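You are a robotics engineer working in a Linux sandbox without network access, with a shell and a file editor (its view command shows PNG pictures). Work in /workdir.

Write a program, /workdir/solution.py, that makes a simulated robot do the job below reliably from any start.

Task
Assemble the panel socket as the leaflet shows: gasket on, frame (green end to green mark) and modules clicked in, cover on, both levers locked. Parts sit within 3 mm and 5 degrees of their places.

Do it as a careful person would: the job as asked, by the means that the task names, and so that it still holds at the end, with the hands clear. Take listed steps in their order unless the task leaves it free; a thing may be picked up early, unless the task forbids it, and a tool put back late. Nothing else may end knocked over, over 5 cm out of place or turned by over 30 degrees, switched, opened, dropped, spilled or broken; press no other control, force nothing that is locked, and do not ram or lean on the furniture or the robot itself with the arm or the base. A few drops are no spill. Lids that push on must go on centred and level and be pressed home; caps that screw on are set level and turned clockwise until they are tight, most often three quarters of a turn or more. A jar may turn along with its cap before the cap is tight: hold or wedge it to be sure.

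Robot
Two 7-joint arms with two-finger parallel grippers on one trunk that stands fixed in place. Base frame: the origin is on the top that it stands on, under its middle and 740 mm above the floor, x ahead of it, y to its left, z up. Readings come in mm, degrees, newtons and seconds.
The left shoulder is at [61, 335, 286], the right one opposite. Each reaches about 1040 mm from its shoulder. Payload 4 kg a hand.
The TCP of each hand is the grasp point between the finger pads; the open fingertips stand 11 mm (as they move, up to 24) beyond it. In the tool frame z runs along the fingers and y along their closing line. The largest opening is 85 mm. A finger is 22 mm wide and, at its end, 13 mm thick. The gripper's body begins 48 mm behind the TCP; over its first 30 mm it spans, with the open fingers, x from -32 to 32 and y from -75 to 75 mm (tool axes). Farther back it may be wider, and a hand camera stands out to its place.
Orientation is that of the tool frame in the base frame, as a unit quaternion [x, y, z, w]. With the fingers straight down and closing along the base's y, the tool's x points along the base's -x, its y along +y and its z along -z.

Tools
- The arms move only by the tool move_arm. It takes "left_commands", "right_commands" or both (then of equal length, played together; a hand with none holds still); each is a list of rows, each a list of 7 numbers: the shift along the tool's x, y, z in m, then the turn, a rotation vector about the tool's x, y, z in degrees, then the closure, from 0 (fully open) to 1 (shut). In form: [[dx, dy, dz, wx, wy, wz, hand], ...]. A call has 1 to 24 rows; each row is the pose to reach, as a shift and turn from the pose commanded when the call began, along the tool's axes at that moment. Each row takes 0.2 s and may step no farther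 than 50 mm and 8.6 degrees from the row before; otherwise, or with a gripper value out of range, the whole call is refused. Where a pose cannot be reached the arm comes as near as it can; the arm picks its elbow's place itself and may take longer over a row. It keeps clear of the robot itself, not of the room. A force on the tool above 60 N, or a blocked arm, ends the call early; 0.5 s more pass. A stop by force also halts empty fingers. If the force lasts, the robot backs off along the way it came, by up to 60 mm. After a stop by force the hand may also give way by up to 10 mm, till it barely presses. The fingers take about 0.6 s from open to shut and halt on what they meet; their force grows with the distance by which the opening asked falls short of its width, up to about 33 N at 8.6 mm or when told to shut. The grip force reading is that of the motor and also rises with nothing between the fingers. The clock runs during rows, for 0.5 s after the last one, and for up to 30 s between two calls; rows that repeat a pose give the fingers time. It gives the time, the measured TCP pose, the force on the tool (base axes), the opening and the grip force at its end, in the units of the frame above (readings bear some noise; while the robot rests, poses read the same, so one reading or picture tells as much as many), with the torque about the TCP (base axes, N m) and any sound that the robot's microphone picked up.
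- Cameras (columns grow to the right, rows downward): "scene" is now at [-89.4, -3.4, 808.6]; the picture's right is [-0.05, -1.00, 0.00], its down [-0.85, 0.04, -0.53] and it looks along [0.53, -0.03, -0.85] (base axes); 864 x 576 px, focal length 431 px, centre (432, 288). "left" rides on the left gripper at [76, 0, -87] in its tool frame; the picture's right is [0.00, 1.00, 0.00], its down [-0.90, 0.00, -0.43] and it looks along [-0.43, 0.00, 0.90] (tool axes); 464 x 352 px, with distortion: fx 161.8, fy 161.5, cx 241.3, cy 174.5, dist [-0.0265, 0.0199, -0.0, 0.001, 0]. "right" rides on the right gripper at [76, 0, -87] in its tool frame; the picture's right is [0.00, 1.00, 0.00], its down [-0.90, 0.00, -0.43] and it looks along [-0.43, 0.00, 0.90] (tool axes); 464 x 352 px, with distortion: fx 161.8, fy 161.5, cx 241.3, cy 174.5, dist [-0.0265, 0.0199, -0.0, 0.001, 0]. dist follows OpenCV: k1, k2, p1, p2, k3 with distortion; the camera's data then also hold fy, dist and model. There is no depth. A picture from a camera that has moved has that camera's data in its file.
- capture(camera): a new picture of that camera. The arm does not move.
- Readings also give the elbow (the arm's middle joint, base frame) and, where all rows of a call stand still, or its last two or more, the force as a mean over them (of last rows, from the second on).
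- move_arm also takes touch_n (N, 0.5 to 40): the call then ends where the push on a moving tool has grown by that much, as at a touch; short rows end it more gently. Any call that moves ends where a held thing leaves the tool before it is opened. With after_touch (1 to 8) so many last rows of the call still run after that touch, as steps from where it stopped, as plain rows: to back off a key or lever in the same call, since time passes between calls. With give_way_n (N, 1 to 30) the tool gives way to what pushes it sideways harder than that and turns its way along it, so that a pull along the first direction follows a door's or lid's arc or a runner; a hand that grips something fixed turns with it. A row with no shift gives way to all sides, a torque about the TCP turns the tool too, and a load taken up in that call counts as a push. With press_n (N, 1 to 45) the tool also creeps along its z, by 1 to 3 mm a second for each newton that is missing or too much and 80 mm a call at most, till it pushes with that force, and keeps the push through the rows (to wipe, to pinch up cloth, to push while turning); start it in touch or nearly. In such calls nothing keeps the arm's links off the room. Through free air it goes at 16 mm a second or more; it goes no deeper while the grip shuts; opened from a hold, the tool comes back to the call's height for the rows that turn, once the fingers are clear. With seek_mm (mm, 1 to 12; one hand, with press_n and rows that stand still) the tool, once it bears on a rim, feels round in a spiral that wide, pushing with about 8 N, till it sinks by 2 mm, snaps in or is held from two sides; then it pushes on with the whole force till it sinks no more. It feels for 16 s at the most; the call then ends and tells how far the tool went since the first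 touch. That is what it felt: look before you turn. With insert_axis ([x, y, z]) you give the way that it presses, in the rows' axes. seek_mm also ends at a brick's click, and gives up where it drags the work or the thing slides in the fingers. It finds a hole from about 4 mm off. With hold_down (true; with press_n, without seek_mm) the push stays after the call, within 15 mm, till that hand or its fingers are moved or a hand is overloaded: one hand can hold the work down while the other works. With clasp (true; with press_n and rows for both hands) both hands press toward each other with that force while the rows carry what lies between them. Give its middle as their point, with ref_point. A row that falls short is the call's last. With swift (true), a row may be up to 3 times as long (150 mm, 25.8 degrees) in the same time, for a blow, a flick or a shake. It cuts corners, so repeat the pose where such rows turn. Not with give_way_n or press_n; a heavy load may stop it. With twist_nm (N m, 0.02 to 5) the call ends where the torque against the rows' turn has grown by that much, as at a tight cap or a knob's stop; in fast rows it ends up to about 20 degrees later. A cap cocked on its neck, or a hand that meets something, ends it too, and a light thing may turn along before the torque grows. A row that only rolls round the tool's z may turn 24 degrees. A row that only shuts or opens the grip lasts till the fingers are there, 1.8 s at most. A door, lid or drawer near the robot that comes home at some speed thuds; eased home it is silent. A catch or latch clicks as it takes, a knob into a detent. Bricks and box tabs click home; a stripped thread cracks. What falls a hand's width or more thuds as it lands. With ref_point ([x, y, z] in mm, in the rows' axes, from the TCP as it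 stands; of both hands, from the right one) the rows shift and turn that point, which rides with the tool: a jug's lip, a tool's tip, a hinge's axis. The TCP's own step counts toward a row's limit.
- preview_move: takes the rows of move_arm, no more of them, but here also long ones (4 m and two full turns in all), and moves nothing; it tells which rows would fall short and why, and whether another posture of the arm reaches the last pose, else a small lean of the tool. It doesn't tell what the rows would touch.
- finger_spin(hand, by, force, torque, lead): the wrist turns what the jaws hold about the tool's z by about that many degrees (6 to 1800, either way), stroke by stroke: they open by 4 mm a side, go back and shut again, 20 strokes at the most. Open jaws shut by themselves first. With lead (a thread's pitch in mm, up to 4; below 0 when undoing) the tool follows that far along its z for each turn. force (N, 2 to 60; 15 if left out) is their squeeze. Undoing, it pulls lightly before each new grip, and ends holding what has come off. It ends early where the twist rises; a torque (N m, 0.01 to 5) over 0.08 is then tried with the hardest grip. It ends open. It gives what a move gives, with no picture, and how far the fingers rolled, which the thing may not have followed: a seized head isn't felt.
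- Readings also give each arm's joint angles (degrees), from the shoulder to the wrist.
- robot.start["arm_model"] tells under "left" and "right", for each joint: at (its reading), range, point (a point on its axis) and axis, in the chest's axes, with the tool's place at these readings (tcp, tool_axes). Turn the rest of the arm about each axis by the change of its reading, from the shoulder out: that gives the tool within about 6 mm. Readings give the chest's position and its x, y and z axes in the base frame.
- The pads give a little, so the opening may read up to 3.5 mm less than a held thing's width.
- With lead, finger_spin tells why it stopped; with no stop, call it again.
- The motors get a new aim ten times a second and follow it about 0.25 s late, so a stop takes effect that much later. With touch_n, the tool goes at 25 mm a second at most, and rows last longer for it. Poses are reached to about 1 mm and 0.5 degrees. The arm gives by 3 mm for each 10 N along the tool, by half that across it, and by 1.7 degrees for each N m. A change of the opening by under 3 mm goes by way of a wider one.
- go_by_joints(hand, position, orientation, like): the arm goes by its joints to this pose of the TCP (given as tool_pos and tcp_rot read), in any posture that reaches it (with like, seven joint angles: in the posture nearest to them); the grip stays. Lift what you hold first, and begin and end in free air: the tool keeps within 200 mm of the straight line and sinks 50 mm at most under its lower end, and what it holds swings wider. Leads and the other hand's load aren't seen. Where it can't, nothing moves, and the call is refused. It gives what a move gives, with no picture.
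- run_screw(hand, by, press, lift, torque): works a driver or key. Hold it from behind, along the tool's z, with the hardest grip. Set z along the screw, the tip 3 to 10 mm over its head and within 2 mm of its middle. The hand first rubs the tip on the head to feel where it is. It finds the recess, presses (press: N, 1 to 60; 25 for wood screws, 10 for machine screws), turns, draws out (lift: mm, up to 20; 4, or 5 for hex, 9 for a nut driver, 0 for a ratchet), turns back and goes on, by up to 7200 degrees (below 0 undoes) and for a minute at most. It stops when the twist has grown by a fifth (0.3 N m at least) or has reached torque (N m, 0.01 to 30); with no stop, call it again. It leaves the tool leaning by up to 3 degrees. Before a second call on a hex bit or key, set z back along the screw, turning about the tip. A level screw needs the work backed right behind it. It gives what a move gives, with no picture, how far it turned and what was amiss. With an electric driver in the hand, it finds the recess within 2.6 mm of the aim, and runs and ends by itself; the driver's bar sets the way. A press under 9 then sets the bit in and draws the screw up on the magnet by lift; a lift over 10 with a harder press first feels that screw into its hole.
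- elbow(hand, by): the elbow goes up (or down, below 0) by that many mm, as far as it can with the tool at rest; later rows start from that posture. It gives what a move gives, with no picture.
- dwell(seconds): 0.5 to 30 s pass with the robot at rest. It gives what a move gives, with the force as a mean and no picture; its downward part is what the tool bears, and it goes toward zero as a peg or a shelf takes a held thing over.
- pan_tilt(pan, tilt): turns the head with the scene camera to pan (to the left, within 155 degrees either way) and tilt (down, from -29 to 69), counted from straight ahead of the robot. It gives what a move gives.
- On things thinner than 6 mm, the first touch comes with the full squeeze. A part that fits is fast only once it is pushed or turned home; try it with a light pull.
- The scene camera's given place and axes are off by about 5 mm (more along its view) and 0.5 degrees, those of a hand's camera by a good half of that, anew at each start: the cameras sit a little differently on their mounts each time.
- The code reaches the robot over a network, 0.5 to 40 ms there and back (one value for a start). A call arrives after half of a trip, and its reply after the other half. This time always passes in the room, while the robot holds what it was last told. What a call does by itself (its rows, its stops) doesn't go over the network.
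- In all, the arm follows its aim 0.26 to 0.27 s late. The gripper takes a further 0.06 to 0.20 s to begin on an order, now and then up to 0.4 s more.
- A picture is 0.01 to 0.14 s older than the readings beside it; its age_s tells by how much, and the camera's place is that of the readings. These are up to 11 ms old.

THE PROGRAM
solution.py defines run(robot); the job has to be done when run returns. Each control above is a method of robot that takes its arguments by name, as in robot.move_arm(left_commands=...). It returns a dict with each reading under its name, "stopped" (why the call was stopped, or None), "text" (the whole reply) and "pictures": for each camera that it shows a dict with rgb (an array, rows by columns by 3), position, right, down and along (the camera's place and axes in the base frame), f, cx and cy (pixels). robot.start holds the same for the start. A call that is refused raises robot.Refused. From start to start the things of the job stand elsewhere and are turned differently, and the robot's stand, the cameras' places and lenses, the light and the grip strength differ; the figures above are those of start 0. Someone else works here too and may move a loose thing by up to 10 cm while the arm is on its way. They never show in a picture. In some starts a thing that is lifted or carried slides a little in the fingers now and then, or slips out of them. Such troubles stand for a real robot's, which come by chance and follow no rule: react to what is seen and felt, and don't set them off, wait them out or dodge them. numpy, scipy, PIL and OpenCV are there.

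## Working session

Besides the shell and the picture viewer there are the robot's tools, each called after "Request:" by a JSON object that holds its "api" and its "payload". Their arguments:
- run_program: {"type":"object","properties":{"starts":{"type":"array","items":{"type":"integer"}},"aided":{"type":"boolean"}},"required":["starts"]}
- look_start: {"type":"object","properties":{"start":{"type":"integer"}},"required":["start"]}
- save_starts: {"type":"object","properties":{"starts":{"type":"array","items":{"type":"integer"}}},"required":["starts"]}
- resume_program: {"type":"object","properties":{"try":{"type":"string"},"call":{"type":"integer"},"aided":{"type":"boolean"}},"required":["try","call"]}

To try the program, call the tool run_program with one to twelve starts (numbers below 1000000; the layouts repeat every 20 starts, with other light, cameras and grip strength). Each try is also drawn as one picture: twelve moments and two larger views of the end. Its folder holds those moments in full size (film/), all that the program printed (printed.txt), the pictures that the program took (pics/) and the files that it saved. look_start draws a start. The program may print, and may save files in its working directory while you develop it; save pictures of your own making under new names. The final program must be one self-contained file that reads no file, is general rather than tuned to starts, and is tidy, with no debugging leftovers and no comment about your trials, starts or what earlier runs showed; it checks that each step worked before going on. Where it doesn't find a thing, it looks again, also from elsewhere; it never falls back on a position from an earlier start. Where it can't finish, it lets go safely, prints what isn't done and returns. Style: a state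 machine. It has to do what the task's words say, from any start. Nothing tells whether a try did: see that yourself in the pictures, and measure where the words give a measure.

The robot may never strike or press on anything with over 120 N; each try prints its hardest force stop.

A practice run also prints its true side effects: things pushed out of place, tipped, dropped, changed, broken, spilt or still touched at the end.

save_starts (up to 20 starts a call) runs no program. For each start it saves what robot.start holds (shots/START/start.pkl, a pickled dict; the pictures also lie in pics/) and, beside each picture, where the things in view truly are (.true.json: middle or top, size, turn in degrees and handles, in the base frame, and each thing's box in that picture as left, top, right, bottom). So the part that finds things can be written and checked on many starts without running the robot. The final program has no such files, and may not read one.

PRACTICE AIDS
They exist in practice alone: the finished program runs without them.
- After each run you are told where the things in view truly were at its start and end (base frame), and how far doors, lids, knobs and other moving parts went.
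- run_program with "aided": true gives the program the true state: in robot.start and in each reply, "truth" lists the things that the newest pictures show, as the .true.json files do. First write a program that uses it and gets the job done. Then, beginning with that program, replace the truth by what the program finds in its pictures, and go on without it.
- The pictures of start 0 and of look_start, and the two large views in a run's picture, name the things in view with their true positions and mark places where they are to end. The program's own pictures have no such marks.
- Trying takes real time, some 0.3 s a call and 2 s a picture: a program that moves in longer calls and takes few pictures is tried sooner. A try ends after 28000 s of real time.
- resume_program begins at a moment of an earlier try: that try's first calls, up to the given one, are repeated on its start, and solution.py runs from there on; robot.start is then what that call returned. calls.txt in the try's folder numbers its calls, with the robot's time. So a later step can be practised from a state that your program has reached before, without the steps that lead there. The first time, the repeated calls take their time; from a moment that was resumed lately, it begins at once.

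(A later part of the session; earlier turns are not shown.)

```bash
cd /workdir; cat src/0_header.py src/a_geometry.py src/b_shapes.py src/c_vision.py
```

```text
"""Assembles the panel socket: gasket, frame, six modules, cover, both levers.

The hand cameras find each thing by fitting its known shape to the pictures. For each part a grasp is
planned that is clear of its neighbours both where it lies and where it goes; a part that has no such
grasp is first set down on a free spot. The class Assembly at the end is the state machine.
"""
import itertools
from collections import Counter
from dataclasses import dataclass
from enum import Enum, auto
from functools import cached_property

import cv2
import numpy as np
from scipy.spatial.transform import Rotation

# ======================================================================== geometry
# Poses are 4x4 matrices; lengths are in mm and angles in degrees.

X, Y, Z = np.eye(3)


def shift(*offset):
    pose = np.eye(4)
    pose[:3, 3] = offset[0] if len(offset) == 1 else offset
    return pose


def pose_of(position, rotation):
    pose = shift(position)
    pose[:3, :3] = rotation.as_matrix()
    return pose


def turn(rotvec):
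    pose = np.eye(4)
    pose[:3, :3] = cv2.Rodrigues(np.radians(np.asarray(rotvec, float)))[0]
    return pose


def turn_about(point, rotvec):
    return shift(point) @ turn(rotvec) @ shift(-np.asarray(point, float))


def flat(x, y, z, yaw):
    return shift(x, y, z) @ turn(yaw * Z)


def inverse(pose):
    result = np.eye(4)
    result[:3, :3] = pose[:3, :3].T
    result[:3, 3] = -pose[:3, 3] @ pose[:3, :3]
    return result


def apply(pose, points):
    return np.asarray(points, float) @ pose[:3, :3].T + pose[:3, 3]


def rotvec_between(start, end):
    """The turn from one pose to another, about the base's axes."""
    return Rotation.from_matrix(end[:3, :3] @ start[:3, :3].T).as_rotvec(degrees=True)


def angle_between(start, end):
    return float(np.linalg.norm(rotvec_between(start, end)))


def distance(start, end):
    return float(np.linalg.norm(end[:3, 3] - start[:3, 3]))


def blend(start, end, share):
    pose = turn(share * rotvec_between(start, end)) @ start
    pose[:3, 3] = (1 - share) * start[:3, 3] + share * end[:3, 3]
    return pose


def at_height(pose, height):
    return shift(0, 0, height - pose[2, 3]) @ pose


def yaw_of(pose):
    return float(np.degrees(np.arctan2(pose[1, 0], pose[0, 0])))


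def tilt_of(pose):
    return float(np.degrees(np.arccos(np.clip(pose[2, 2], -1, 1))))


def unit(vector):
    return vector / (np.linalg.norm(vector, axis=-1, keepdims=True) + 1e-9)


def box(x, y, z):
    """A box as its low and high corner; a single number stands for a span centred on zero."""
    spans = [(-span / 2, span / 2) if np.isscalar(span) else sorted(span) for span in (x, y, z)]
    return np.array(spans, float).T


def corners(solid):
    return np.array(list(itertools.product(*solid.T)))


def crosses(solids, starts, end):
    """Which of the lines from the starts to the end pass through one of the boxes."""
    ray = (end - starts)[:, None]
    ray[np.abs(ray) < 1e-6] = 1e-6
    low, high = ((solids[:, side] - starts[:, None]) / ray for side in (0, 1))
    enter, leave = np.minimum(low, high).max(axis=2), np.maximum(low, high).min(axis=2)
    return ((enter < leave) & (leave > 0) & (enter < 1)).any(axis=1)


@dataclass(eq=False)
class Body:
    """Boxes that stand at a common pose."""
    solids: np.ndarray
    pose: np.ndarray

    def extent(self, axes):
        """The middle and the half length of each box along each of the axes."""
        middle = apply(self.pose, self.solids.mean(axis=1)) @ axes.T
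        return middle, (self.solids[:, 1] - self.solids[:, 0]) / 2 @ np.abs(axes @ self.pose[:3, :3]).T

    def lowest(self):
        middle, half = self.extent(Z[None])
        return float((middle - half).min())

    def highest(self):
        middle, half = self.extent(Z[None])
        return float((middle + half).max())

    def gap(self, other):
        """The width of the gap between two bodies, by separating axes; below zero where they overlap."""
        mine, theirs = self.pose[:3, :3].T, other.pose[:3, :3].T
        axes = np.vstack([mine, theirs, unit(np.cross(mine[:, None], theirs).reshape(-1, 3) + 1e-4 * Z)])
        (middle, half), (other_middle, other_half) = self.extent(axes), other.extent(axes)
        return float((np.abs(middle[:, None] - other_middle) - half[:, None] - other_half).max(axis=2).min())

    def hides(self, points, eye, margin):
        """Which points the body, grown by the margin, hides from the eye."""
        back = inverse(self.pose)
        points, eye, solids = apply(back, points), apply(back, eye), self.solids + [[-margin], [margin]]
        hidden = crosses(np.array([[solids[:, 0].min(axis=0), solids[:, 1].max(axis=0)]]), points, eye)
        if len(solids) > 1 and hidden.any():
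            hidden[hidden] = crosses(solids, points[hidden], eye)
        return hidden

# ======================================================================== shapes
# Each shape has its origin under its middle, with z up.

class Shape:
    """What a thing looks like: solid boxes, and points on the edges that show in a picture."""

    def __init__(self, solids, spacing):
        self.solids = self.shell = np.array(solids)  # a hollow thing's shell is less than its solids
        self.spacing = spacing
        low, high = self.solids[:, 0].min(axis=0), self.solids[:, 1].max(axis=0)
        self.middle, self.span, self.size = (low + high) / 2, high - low, max(high - low)
        self.corners = corners(np.array([low, high]))
        self.point, self.along, self.inward = (np.zeros((0, 3)) for _ in range(3))
        self.faces = np.zeros((0, 2, 3))
        self.contrast = np.zeros(0)
        self.outline_only = np.zeros(0, bool)
        self.swatch = np.zeros((0, 3))
        self.swatch_face = np.zeros((0, 3))
        self.swatch_colour = np.zeros(0, str)

    def add_swatches(self, xs, ys, zs, face=Z, colour=""):
        """Points of a face at which the thing's own colour shows, or the one that is named."""
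        points = np.array(list(itertools.product(xs, ys, zs)), float)
        self.swatch = np.vstack([self.swatch, points])
        self.swatch_face = np.vstack([self.swatch_face, [face] * len(points)])
        self.swatch_colour = np.append(self.swatch_colour, [colour] * len(points))
        return self

    def add_edge(self, start, end, faces, inward, contrast=0, outline_only=False):
        """contrast is 1 where the inward side is the brighter one, -1 where it is darker, else 0."""
        start, end = np.array(start, float), np.array(end, float)
        count = max(1, round(np.linalg.norm(end - start) / self.spacing) - 1)
        shares = np.arange(1, count + 1)[:, None] / (count + 1)
        self.point = np.vstack([self.point, start + shares * (end - start)])
        self.along = np.vstack([self.along, [unit(end - start)] * count])
        self.inward = np.vstack([self.inward, [inward] * count])
        self.faces = np.vstack([self.faces, [faces] * count])
        self.contrast = np.append(self.contrast, [contrast] * count)
        self.outline_only = np.append(self.outline_only, [outline_only] * count)

    def add_box(self, solid, hollow=False, **style):
        """The edges of a box, or the two rims of an upright opening."""
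        for axis, (a, b) in itertools.product(range(3), itertools.product((0, 1), repeat=2)):
            if hollow and axis == 2:
                continue
            i, j = [k for k in range(3) if k != axis]
            ends = solid.copy()
            ends[:, i], ends[:, j] = solid[a, i], solid[b, j]
            faces = np.array([np.eye(3)[i] * (2 * a - 1) * (-1 if hollow else 1), np.eye(3)[j] * (2 * b - 1)])
            self.add_edge(*ends, faces, -faces.sum(axis=0), **style)
        return self

    def add_rectangle(self, x, y, z, contrast=0, pose=np.eye(4)):
        """A mark on a face, or the mouth of a pocket."""
        (x0, y0, _), (x1, y1, _) = box(x, y, 0)
        ring = apply(pose, [(x0, y0, z), (x1, y0, z), (x1, y1, z), (x0, y1, z)])
        for start, end in zip(ring, np.roll(ring, -1, axis=0)):
            up = pose[:3, 2]
            self.add_edge(start, end, [up, up], np.cross(up, unit(end - start)), contrast)
        return self


SLOT_X = (np.arange(6) - 2.5) * 17.5
MARK_Y, MARK_Z = -45.8, 12.8
SHOULDER_Z, COLLAR_Z = 62.0, 75.0
LEVER_PIVOT, OPEN_BAR, LOCKED_BAR = (40, 0, 52), (82.5, 0, 49), (72.2, 0, 80)
LEVER_WIDTH, LEVER_SWING, BAR_RADIUS = 61.0, 45.0, 5.5
MODULE_SIZE = np.array([15.0, 30.0, 34.0])
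HOLE_PITCH = 4.9
FRAME_HEIGHT = 22.0
LEAFLET_COLUMN = 100.5


def walls(x, y, z, thickness):
    """Four boxes that form a ring of this outer size."""
    return ([box((end * x / 2, end * (x / 2 - thickness)), y, z) for end in (-1, 1)]
            + [box(x, (side * y / 2, side * (y / 2 - thickness)), z) for side in (-1, 1)])


def socket_shape():
    solids = [box(150, 120, (0, 11)), box(108, (-55, -37), (0, MARK_Z - 1)), box(134, 62, (0, 36)),
              box(124, 52, (0, SHOULDER_Z))]
    for end in (-1, 1):
        solids += [box((end * 55.2, end * 58), 44, (0, COLLAR_Z - 2)),
                   box(116, (end * 18.8, end * 22), (0, COLLAR_Z - 2)),
                   box((end * 77, end * 89), 60, (43, 55))]
        for side in (-1, 1):
            solids += [box((end * 33, end * 89), (side * 26, side * 30.5), (43, 62)),
                       box((end * 58, end * 78), (side * 26, side * 33), (55, 79)),
                       box((end * 59, end * 69), (side * 42, side * 52), (0, 16))]
    shape = Shape(solids, 2.5)
    shape.add_rectangle(149.1, 119.2, 10.7, contrast=-1)
    shape.add_rectangle(109.8, 37.0, 73.2, contrast=-1)
    for x in SLOT_X:
        shape.add_rectangle((x - 7.2, x + 7.2), (MARK_Y - 7.1, MARK_Y + 7.1), MARK_Z, contrast=1)
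    return shape.add_swatches(np.linspace(-65, 65, 7), (-56, 42, 53), [11])


def gasket_shape():
    shape = Shape(walls(124, 52, (0, 5), 3.6), 3)
    shape.add_box(box(124, 52, (0, 5)), contrast=-1, outline_only=True)
    shape.add_box(box(116.8, 44.8, (0, 5)), hollow=True, contrast=-1, outline_only=True)
    for face in (Z, X, Y):
        shape.add_swatches(np.linspace(-50, 50, 6), (-24.2, 24.2), [3], face)
        shape.add_swatches((-60.2, 60.2), (-14, 0, 14), [3], face)
    return shape


def frame_shape():
    body = box(108.6, 36.6, (0, FRAME_HEIGHT))
    shape = Shape([body], 3).add_box(body, outline_only=True)
    for x in SLOT_X:
        shape.add_rectangle((x - 7.7, x + 7.7), 31, FRAME_HEIGHT - 0.3, contrast=-1)
    for side in (-1, 1):
        shape.add_swatches(SLOT_X, [side * 18.3], (5, 17), side * Y, "metal")
        shape.add_swatches((51.5, 52.5, 53.5), [side * 18.3], (15, 19), side * Y, "green")
    shape.add_swatches(SLOT_X, (-10, 10), [0], -Z, "metal").add_swatches([-54.3], (-10, 0, 10), (5, 17), -X, "metal")
    shape.add_swatches([54.3], (-13, -8, 8, 13), (15, 19), X, "green")
    return shape.add_swatches(SLOT_X, (-9, 0, 9), [FRAME_HEIGHT])


def block_shape(x, y, z, spacing, inset, ribs=0):
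    solid = box(x, y, (0, z))
    shape = Shape([solid] + [box(x - 25, y - 25, (z, z + ribs))] * (ribs > 0), spacing).add_box(solid)
    for axis, side in itertools.product(range(3), (0, 1)):
        spans = list(np.linspace(solid[0] + inset, solid[1] - inset, 3).T)
        spans[axis] = [solid[side, axis]]
        shape.add_swatches(*spans, face=np.eye(3)[axis] * (2 * side - 1))
    return shape


def cover_shape():
    """A box that is open below."""
    shape = block_shape(124, 52, 38.2, 3, 7).add_rectangle(117, 45, 0, contrast=-1, pose=turn(180 * X))
    shape.shell = np.array(walls(124, 52, (0, 38), 3.5) + [box(124, 52, (36, 38))])
    shape.swatch_colour = np.where(shape.swatch_face[:, 2] < 0, "shade", "")
    return shape


def signal_module_shape():
    """White on a white table, it shows best by the holes in its top."""
    shape = block_shape(*MODULE_SIZE, 2, 2.2)
    for x, y in itertools.product((-3, 3), HOLE_PITCH * np.arange(-2, 3)):
        shape.add_rectangle((x - 1.1, x + 1.1), (y - 1.1, y + 1.1), MODULE_SIZE[2], contrast=-1)
    return shape


def board_shape():
    shape = Shape([box(144, 230, (0, 4)), box((-40, -32), 230, (0, 14)), box((32, 40), 230, (0, 14))], 6)
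    return shape.add_rectangle(144, 230, 3).add_swatches((-60, -20, 20, 60), np.linspace(-103, 103, 6), [4])


def leaflet_shape():
    """In the frame of its leaning face, from the middle of its lower edge. It has eight pictures in a ruled grid."""
    shape = Shape([box(436, (-8, 305), (-60, 0)), box(436, (0, 190), (-170, 0))], 8).add_rectangle(420, (0, 297), 0)
    for x in LEAFLET_COLUMN * np.arange(-1, 2):
        shape.add_edge((x, 6, 0), (x, 268, 0), [Z, Z], X)
    for y in (137.5, 268.5):
        shape.add_edge((-201, y, 0), (201, y, 0), [Z, Z], Y)
    return shape.add_swatches(np.add.outer(LEAFLET_COLUMN * np.arange(-1.5, 2), (-22, 0, 22)).ravel(),
                              (40, 70, 170, 200), [0])


ROBOT = Body(np.array([box(100, 100, (0, 100)), box((-130, 110), 70, (100, 170)), box((-150, 30), 90, (100, 700)),
                       box((10, 110), (280, 380), (0, 340)), box((10, 110), (-280, -380), (0, 340))]), np.eye(4))
LEAFLET = leaflet_shape()
LEAFLET_SHEET = np.array(list(itertools.product(range(-220, 221, 4), range(-8, 305, 4), [0])))
BOARD = board_shape()
STAND = block_shape(140, 130, 6, 6, 10, ribs=6)
SOCKET = socket_shape()
GASKET = gasket_shape()
FRAME = frame_shape()
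COVER = cover_shape()
MODULE = block_shape(*MODULE_SIZE, 2, 2.2)
SIGNAL_MODULE = signal_module_shape()


def fingertip_reach(width):
    """How far the fingertips stand beyond the TCP at this opening."""
    return float(np.sqrt(57.5 ** 2 - (width / 2 - 5.7) ** 2) - 33.2)


def gripper_solids(width):
    """The hand in the tool frame; the two fingertips come first."""
    tip, pad = fingertip_reach(width), width / 2
    layers = [(22, 0, 13, tip - 38, tip), (27, 5, 21, tip - 45, tip - 24), (30, 2, 32, tip - 60, tip - 39)]
    solids = [box(x, (side * (pad + inner), side * (pad + outer)), (back, front))
              for x, inner, outer, back, front in layers for side in (-1, 1)]
    solids += [box(40, (side * max(pad - 12, 0), side * (pad + 32)), (-90, tip - 50)) for side in (-1, 1)]
    solids += [box(40, 136, (-90, -50)), box(76, 90, (-140, -64)),
               box((38, 98), 36, (-125, -70)), box((0, 88), 100, (-180, -130)), box(90, 90, (-350, -140))]
    return np.array(solids)


# ======================================================================== pictures

NOMINAL_MOUNT = shift(76.3, 0, -86.4) @ turn(-25.54 * Y) @ turn(90 * Z)

COLOURS = {  # ranges of hue, saturation and brightness
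    "orange": ((12, 34), (0.45, 1), (0.55, 2)),
    "yellow": ((44, 64), (0.45, 1), (0.6, 2)),
    "green": ((95, 155), (0.35, 1), (0.2, 2)),
    "blue": ((200, 222), (0.42, 1), (0.78, 2)),
    "navy": ((210, 235), (0.35, 1), (0.25, 0.72)),
    "purple": ((252, 290), (0.28, 1), (0.45, 2)),
    "white": ((0, 360), (0, 0.16), (0.82, 2)),
    "grey": ((0, 360), (0, 0.14), (0.62, 0.9)),
    "metal": ((0, 360), (0, 0.16), (0.5, 2)),
    "slate": ((0, 360), (0, 0.2), (0.38, 0.64)),
    "shade": ((0, 360), (0, 0.25), (0.15, 0.72)),
    "black": ((0, 360), (0, 1), (0, 0.5)),
}


def ramp(values, low, high):
    return np.clip((values - low) / (high - low), 0, 1)


def band(values, low, high, fade):
    return ramp(values, low - fade, low) * ramp(-values, -high - fade, -high)


class View:
    """A picture with its camera. A hand camera's pose follows from the tool's pose and its mount."""

    def __init__(self, picture, arm=None):
        self.rgb = picture["rgb"].astype(np.float32)
        self.focal = np.array([picture["f"], picture.get("fy", picture["f"])])
        self.centre = np.array([picture["cx"], picture["cy"]])
        self.lens = picture.get("dist", np.zeros(5))
        self.maps = {}
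        self.arm = arm
        if arm:
            self.tool = arm.pose
            self.hand = Body(gripper_solids(arm.width)[:10], self.tool)
        else:
            self.hand = None
            self.placed = shift(picture["position"])
            axes = np.column_stack([picture["right"], picture["down"], picture["along"]])
            self.placed[:3, :3] = Rotation.from_matrix(axes).as_matrix()

    @property
    def camera(self):
        return self.tool @ self.arm.mount if self.arm else self.placed

    def project(self, points):
        """Pixel coordinates (column, row); what lies outside the lens's field lands far off the picture."""
        local = apply(inverse(self.camera), points)
        depth = np.maximum(local[..., 2], 1.0)
        x, y = np.clip(local[..., 0] / depth, -3, 3), np.clip(local[..., 1] / depth, -3, 3)
        k1, k2, p1, p2, k3 = self.lens
        r2 = np.minimum(x * x + y * y, 4.0)
        scale = np.where(local[..., 2] > 1, 1 + r2 * (k1 + r2 * (k2 + r2 * k3)), 1e3)
        bent = np.stack([x * scale + 2 * p1 * x * y + p2 * (r2 + 2 * x * x),
                         y * scale + p1 * (r2 + 2 * y * y) + 2 * p2 * x * y], axis=-1)
        return bent * self.focal + self.centre - 0.5

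    def inside(self, pixels, border=3):
        limit = np.array(self.rgb.shape[1::-1]) - 1 - border
        return ((pixels > border) & (pixels < limit)).all(axis=-1)

    def shows(self, points, others):
        """Which points lie in the picture with neither the hand nor another thing in front."""
        eye = self.camera[:3, 3]
        shown = self.inside(self.project(points))
        for body in [*others, *([self.hand] if self.hand else [])]:
            shown &= ~body.hides(points, eye, 0.8)
        return shown

    @cached_property
    def open(self):
        """1 where the picture shows the room, 0 on the hand and at the border."""
        mask = np.zeros(self.rgb.shape[:2], np.float32)
        mask[2:-2, 2:-2] = 1
        for solid in self.hand.solids if self.hand else []:
            outline = np.clip(self.project(apply(self.tool, corners(solid))), -999, 999)
            cv2.fillConvexPoly(mask, cv2.convexHull(outline.astype(np.int32)), 0)
        return cv2.erode(mask, np.ones((5, 5)))

    def ignore(self, points):
        """Takes the pixels round these points out of all searches."""
        pixels = self.project(points)
        columns, rows = pixels[self.inside(pixels, 0)].round().astype(int).T
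        mask = np.ones_like(self.open)
        mask[rows, columns] = 0
        self.open *= cv2.erode(mask, np.ones((7, 7)))

    @cached_property
    def tones(self):
        """Hue, saturation and brightness, with the table counted as white."""
        pixels = self.rgb[::3, ::3][self.open[::3, ::3] > 0]
        pale = pixels[np.ptp(pixels, axis=1) < 0.25 * pixels.max(axis=1)]
        table = np.median(pale[pale.sum(axis=1) >= np.percentile(pale.sum(axis=1), 40)], axis=0)
        smooth = cv2.GaussianBlur(self.rgb, (0, 0), 0.7)
        hue, saturation, brightness = cv2.split(cv2.cvtColor(smooth / table, cv2.COLOR_RGB2HSV))
        glare = 0.13 * ramp(table.min(), 236, 252) * (smooth.max(axis=2) < 252)
        return hue, saturation, brightness * (1 - glare)

    @cached_property
    def grain(self):
        """The strength (up to 1) and the doubled angle of the edge at each pixel, as a vector."""
        smooth = cv2.GaussianBlur(self.rgb, (0, 0), 0.7)
        dx, dy = cv2.Sobel(smooth, -1, 1, 0) / 8, cv2.Sobel(smooth, -1, 0, 1) / 8
        energy = (dx * dx + dy * dy).mean(axis=2)
        level = energy + 0.3 * cv2.dilate(energy, np.ones((5, 5))) + 5
        return np.dstack([(dx * dx - dy * dy).mean(axis=2), 2 * (dx * dy).mean(axis=2)]) / level[..., None]

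    @cached_property
    def busy(self):
        """How much edges of several directions meet round each pixel, from 0 to 1."""
        strength = cv2.GaussianBlur(np.linalg.norm(self.grain, axis=2), (0, 0), 6)
        mixed = strength - np.linalg.norm(cv2.GaussianBlur(self.grain, (0, 0), 6), axis=2)
        return ramp(mixed, 0.02, 0.25)

    def edge_map(self, blur):
        if blur not in self.maps:
            self.maps[blur] = cv2.GaussianBlur(self.grain, (0, 0), blur) * np.hypot(1, blur * 0.8)
        return self.maps[blur]

    def paint(self, colour):
        """How much each pixel is of the named colour, from 0 to 1."""
        if colour not in self.maps:
            hue, saturation, brightness = self.tones
            if colour == "print":
                share = ramp(cv2.GaussianBlur(np.linalg.norm(self.grain, axis=2), (0, 0), 4), 0.1, 0.3)
            elif colour == "ink":
                share = ramp(-cv2.GaussianBlur(brightness, (0, 0), 1.5), -0.85, -0.65) * self.paint("print")
            elif colour == "barred":
                share = ramp(cv2.GaussianBlur(self.paint("black"), (0, 0), 3), 0.1, 0.35) * self.paint("print")
            else:
                hues, saturations, brightnesses = COLOURS[colour]
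                share = band(hue, *hues, 8) * band(saturation, *saturations, 0.1) * band(brightness, *brightnesses, 0.1)
            self.maps[colour] = share.astype(np.float32)
        return self.maps[colour]

    def edges_of(self, shape, pose, others):
        """The edge points that show: their indices, places, pixels and inward normals in the picture."""
        eye = self.camera[:3, 3]
        facing = np.einsum("nfk,nk->nf", shape.faces, unit(apply(inverse(pose), eye) - shape.point))
        outline = (facing.max(axis=1) > 0.03) & (facing.min(axis=1) < 0.03)
        crease = (facing.min(axis=1) > 0.12) & ~shape.outline_only
        index = np.flatnonzero(outline | crease)
        points = apply(pose, shape.point[index])
        keep = self.shows(points, others) & ~Body(shape.solids, pose).hides(points, eye, -0.6)
        index, points = index[keep], points[keep]
        pixels = self.project(points)
        run = self.project(points + shape.along[index] @ pose[:3, :3].T) - pixels
        normals = unit(run[:, ::-1] * [1, -1])
        inward = self.project(points + shape.inward[index] @ pose[:3, :3].T) - pixels
        normals *= np.where((inward * normals).sum(axis=1) < 0, -1, 1)[:, None]
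        return index, points, pixels, normals

    def find_edges(self, pixels, normals, contrast, reach):
        """For each pixel, the offset along its normal of the likeliest edge nearby, and that edge's strength."""
        steps = np.arange(-reach - 1, reach + 1.01, 0.25)
        lines = pixels[:, None] + steps[:, None] * normals[:, None]
        sideways = normals[:, None, ::-1] * [1, -1]
        profile = np.mean([sample(self.rgb, lines + k * sideways) for k in (-1, 0, 1)], axis=0)
        change = profile[:, 6:] - profile[:, :-6]
        steps = steps[3:-3]
        slope = np.linalg.norm(change, axis=2)
        peak = (slope[:, 1:-1] >= slope[:, :-2]) & (slope[:, 1:-1] > slope[:, 2:])
        peak &= change[:, 1:-1].sum(axis=2) * contrast[:, None] >= 0
        strength = np.where(peak, slope[:, 1:-1], 0)
        best = np.argmax(np.sqrt(strength) * np.exp(-(steps[1:-1] / reach) ** 2), axis=1)
        rows = np.arange(len(best))
        before, top, after = (slope[rows, best + k] for k in range(3))
        between = np.clip(0.5 * (before - after) / (before - 2 * top + after - 1e-6), -1, 1)
        return steps[best + 1] + 0.25 * between, strength[rows, best]

    def slopes(self, points, normals):
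        """How many pixels each point moves along its normal for a millimetre along each base axis."""
        pixels = self.project(points)
        return np.column_stack([((self.project(points + 0.1 * axis) - pixels) * normals).sum(axis=1) * 10
                                for axis in (X, Y, Z)])


def sample(image, pixels):
    """Bilinear values of an image at a 2D array of pixel coordinates."""
    return cv2.remap(image, pixels.astype(np.float32), None, cv2.INTER_LINEAR, borderMode=cv2.BORDER_REPLICATE)


# ======================================================================== fitting shapes to pictures

FREE = np.array([20, 20, 20, 20, 20, 20.0])
LEVEL = np.array([20, 20, 0.05, 0.02, 0.02, 20])
MOUNT_SPREAD = np.array([3, 3, 5, 0.4, 0.4, 0.4])
FROM_COARSE = (24, 20, 16, 12, 10, 8, 6, 4, 3, 2, 2, 1.5)


@dataclass
class Fit:
    pose: np.ndarray
    support: float
    enclosure: float


def fit_shape(shape, pose, views, spread=FREE, others=(), reaches=(4, 3, 2, 2, 1.5), prior=None, axes=np.eye(3),
              calibrate=None):
    """Moves the shape till its edges lie on those in the pictures.

    spread is how far (mm, degrees, in the given axes) it is expected to be from the prior pose. With
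    calibrate, that arm's camera mount is fitted as well. support is the share of edge points that were
    met, and enclosure tells whether these lie on several sides of the shape.
    """
    prior = pose if prior is None else prior
    stiffness = np.zeros((12, 12))
    stiffness[:3, :3] = stiffness[3:6, 3:6] = axes.T
    stiffness[:6] /= spread[:, None]
    stiffness[6:, 6:] = np.diag(1 / MOUNT_SPREAD)
    for reach in reaches:
        middle = apply(pose, shape.middle)
        rows, offsets, strengths, sides = [], [], [], []
        for view in views:
            index, points, pixels, normals = view.edges_of(shape, pose, others)
            if len(index) == 0:
                continue
            offset, strength = view.find_edges(pixels, normals, shape.contrast[index], reach)
            slopes = view.slopes(points, normals)
            row = np.zeros((len(index), 12))
            row[:, :3], row[:, 3:6] = slopes, np.radians(np.cross(points - middle, slopes))
            if calibrate and view.arm is calibrate:
                camera = view.camera
                row[:, 6:9] = -slopes @ camera[:3, :3]
                row[:, 9:] = -np.radians(np.cross(points - camera[:3, 3], slopes)) @ camera[:3, :3]
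            rows.append(row)
            offsets.append(offset)
            strengths.append(strength)
            sides.append(unit(slopes * [1, 1, 0]))
        if not rows:
            return Fit(pose, 0.0, 0.0)
        rows, offsets = np.vstack(rows), np.concatenate(offsets)
        trust = np.clip((np.concatenate(strengths) - 4) / 12, 0, 1)
        drift = np.zeros(12)
        drift[:6] = [*(middle - apply(prior, shape.middle)), *rotvec_between(prior, pose)]
        if calibrate:
            moved = inverse(NOMINAL_MOUNT) @ calibrate.mount
            drift[6:] = [*moved[:3, 3], *rotvec_between(np.eye(4), moved)]
        step = np.zeros(12)
        for scale in (reach / 2, reach / 3, reach / 4, reach / 4):
            weights = 0.5 * trust / (1 + ((offsets - rows @ step) / scale) ** 2)
            step = np.linalg.solve(rows.T @ (weights[:, None] * rows) + stiffness.T @ stiffness,
                                   rows.T @ (weights * offsets) - stiffness.T @ stiffness @ drift)
        pose = shift(step[:3]) @ turn_about(middle, step[3:6]) @ pose
        if calibrate:
            calibrate.mount = calibrate.mount @ shift(step[6:9]) @ turn(step[9:])
    met = trust * np.exp(-((offsets - rows @ step) / 0.9) ** 2)
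    level = [axis for axis in pose[:3, :3].T if abs(axis[2]) < abs(pose[2, :3]).max()]
    on_side = np.maximum(np.vstack(sides) @ np.transpose([*level, *np.negative(level)]) - 0.4, 0)
    by_side = np.sort(met @ on_side / (on_side.sum(axis=0) + 1))
    return Fit(pose, float(met.mean()), float(min(1, by_side[1] / 0.45)))
```

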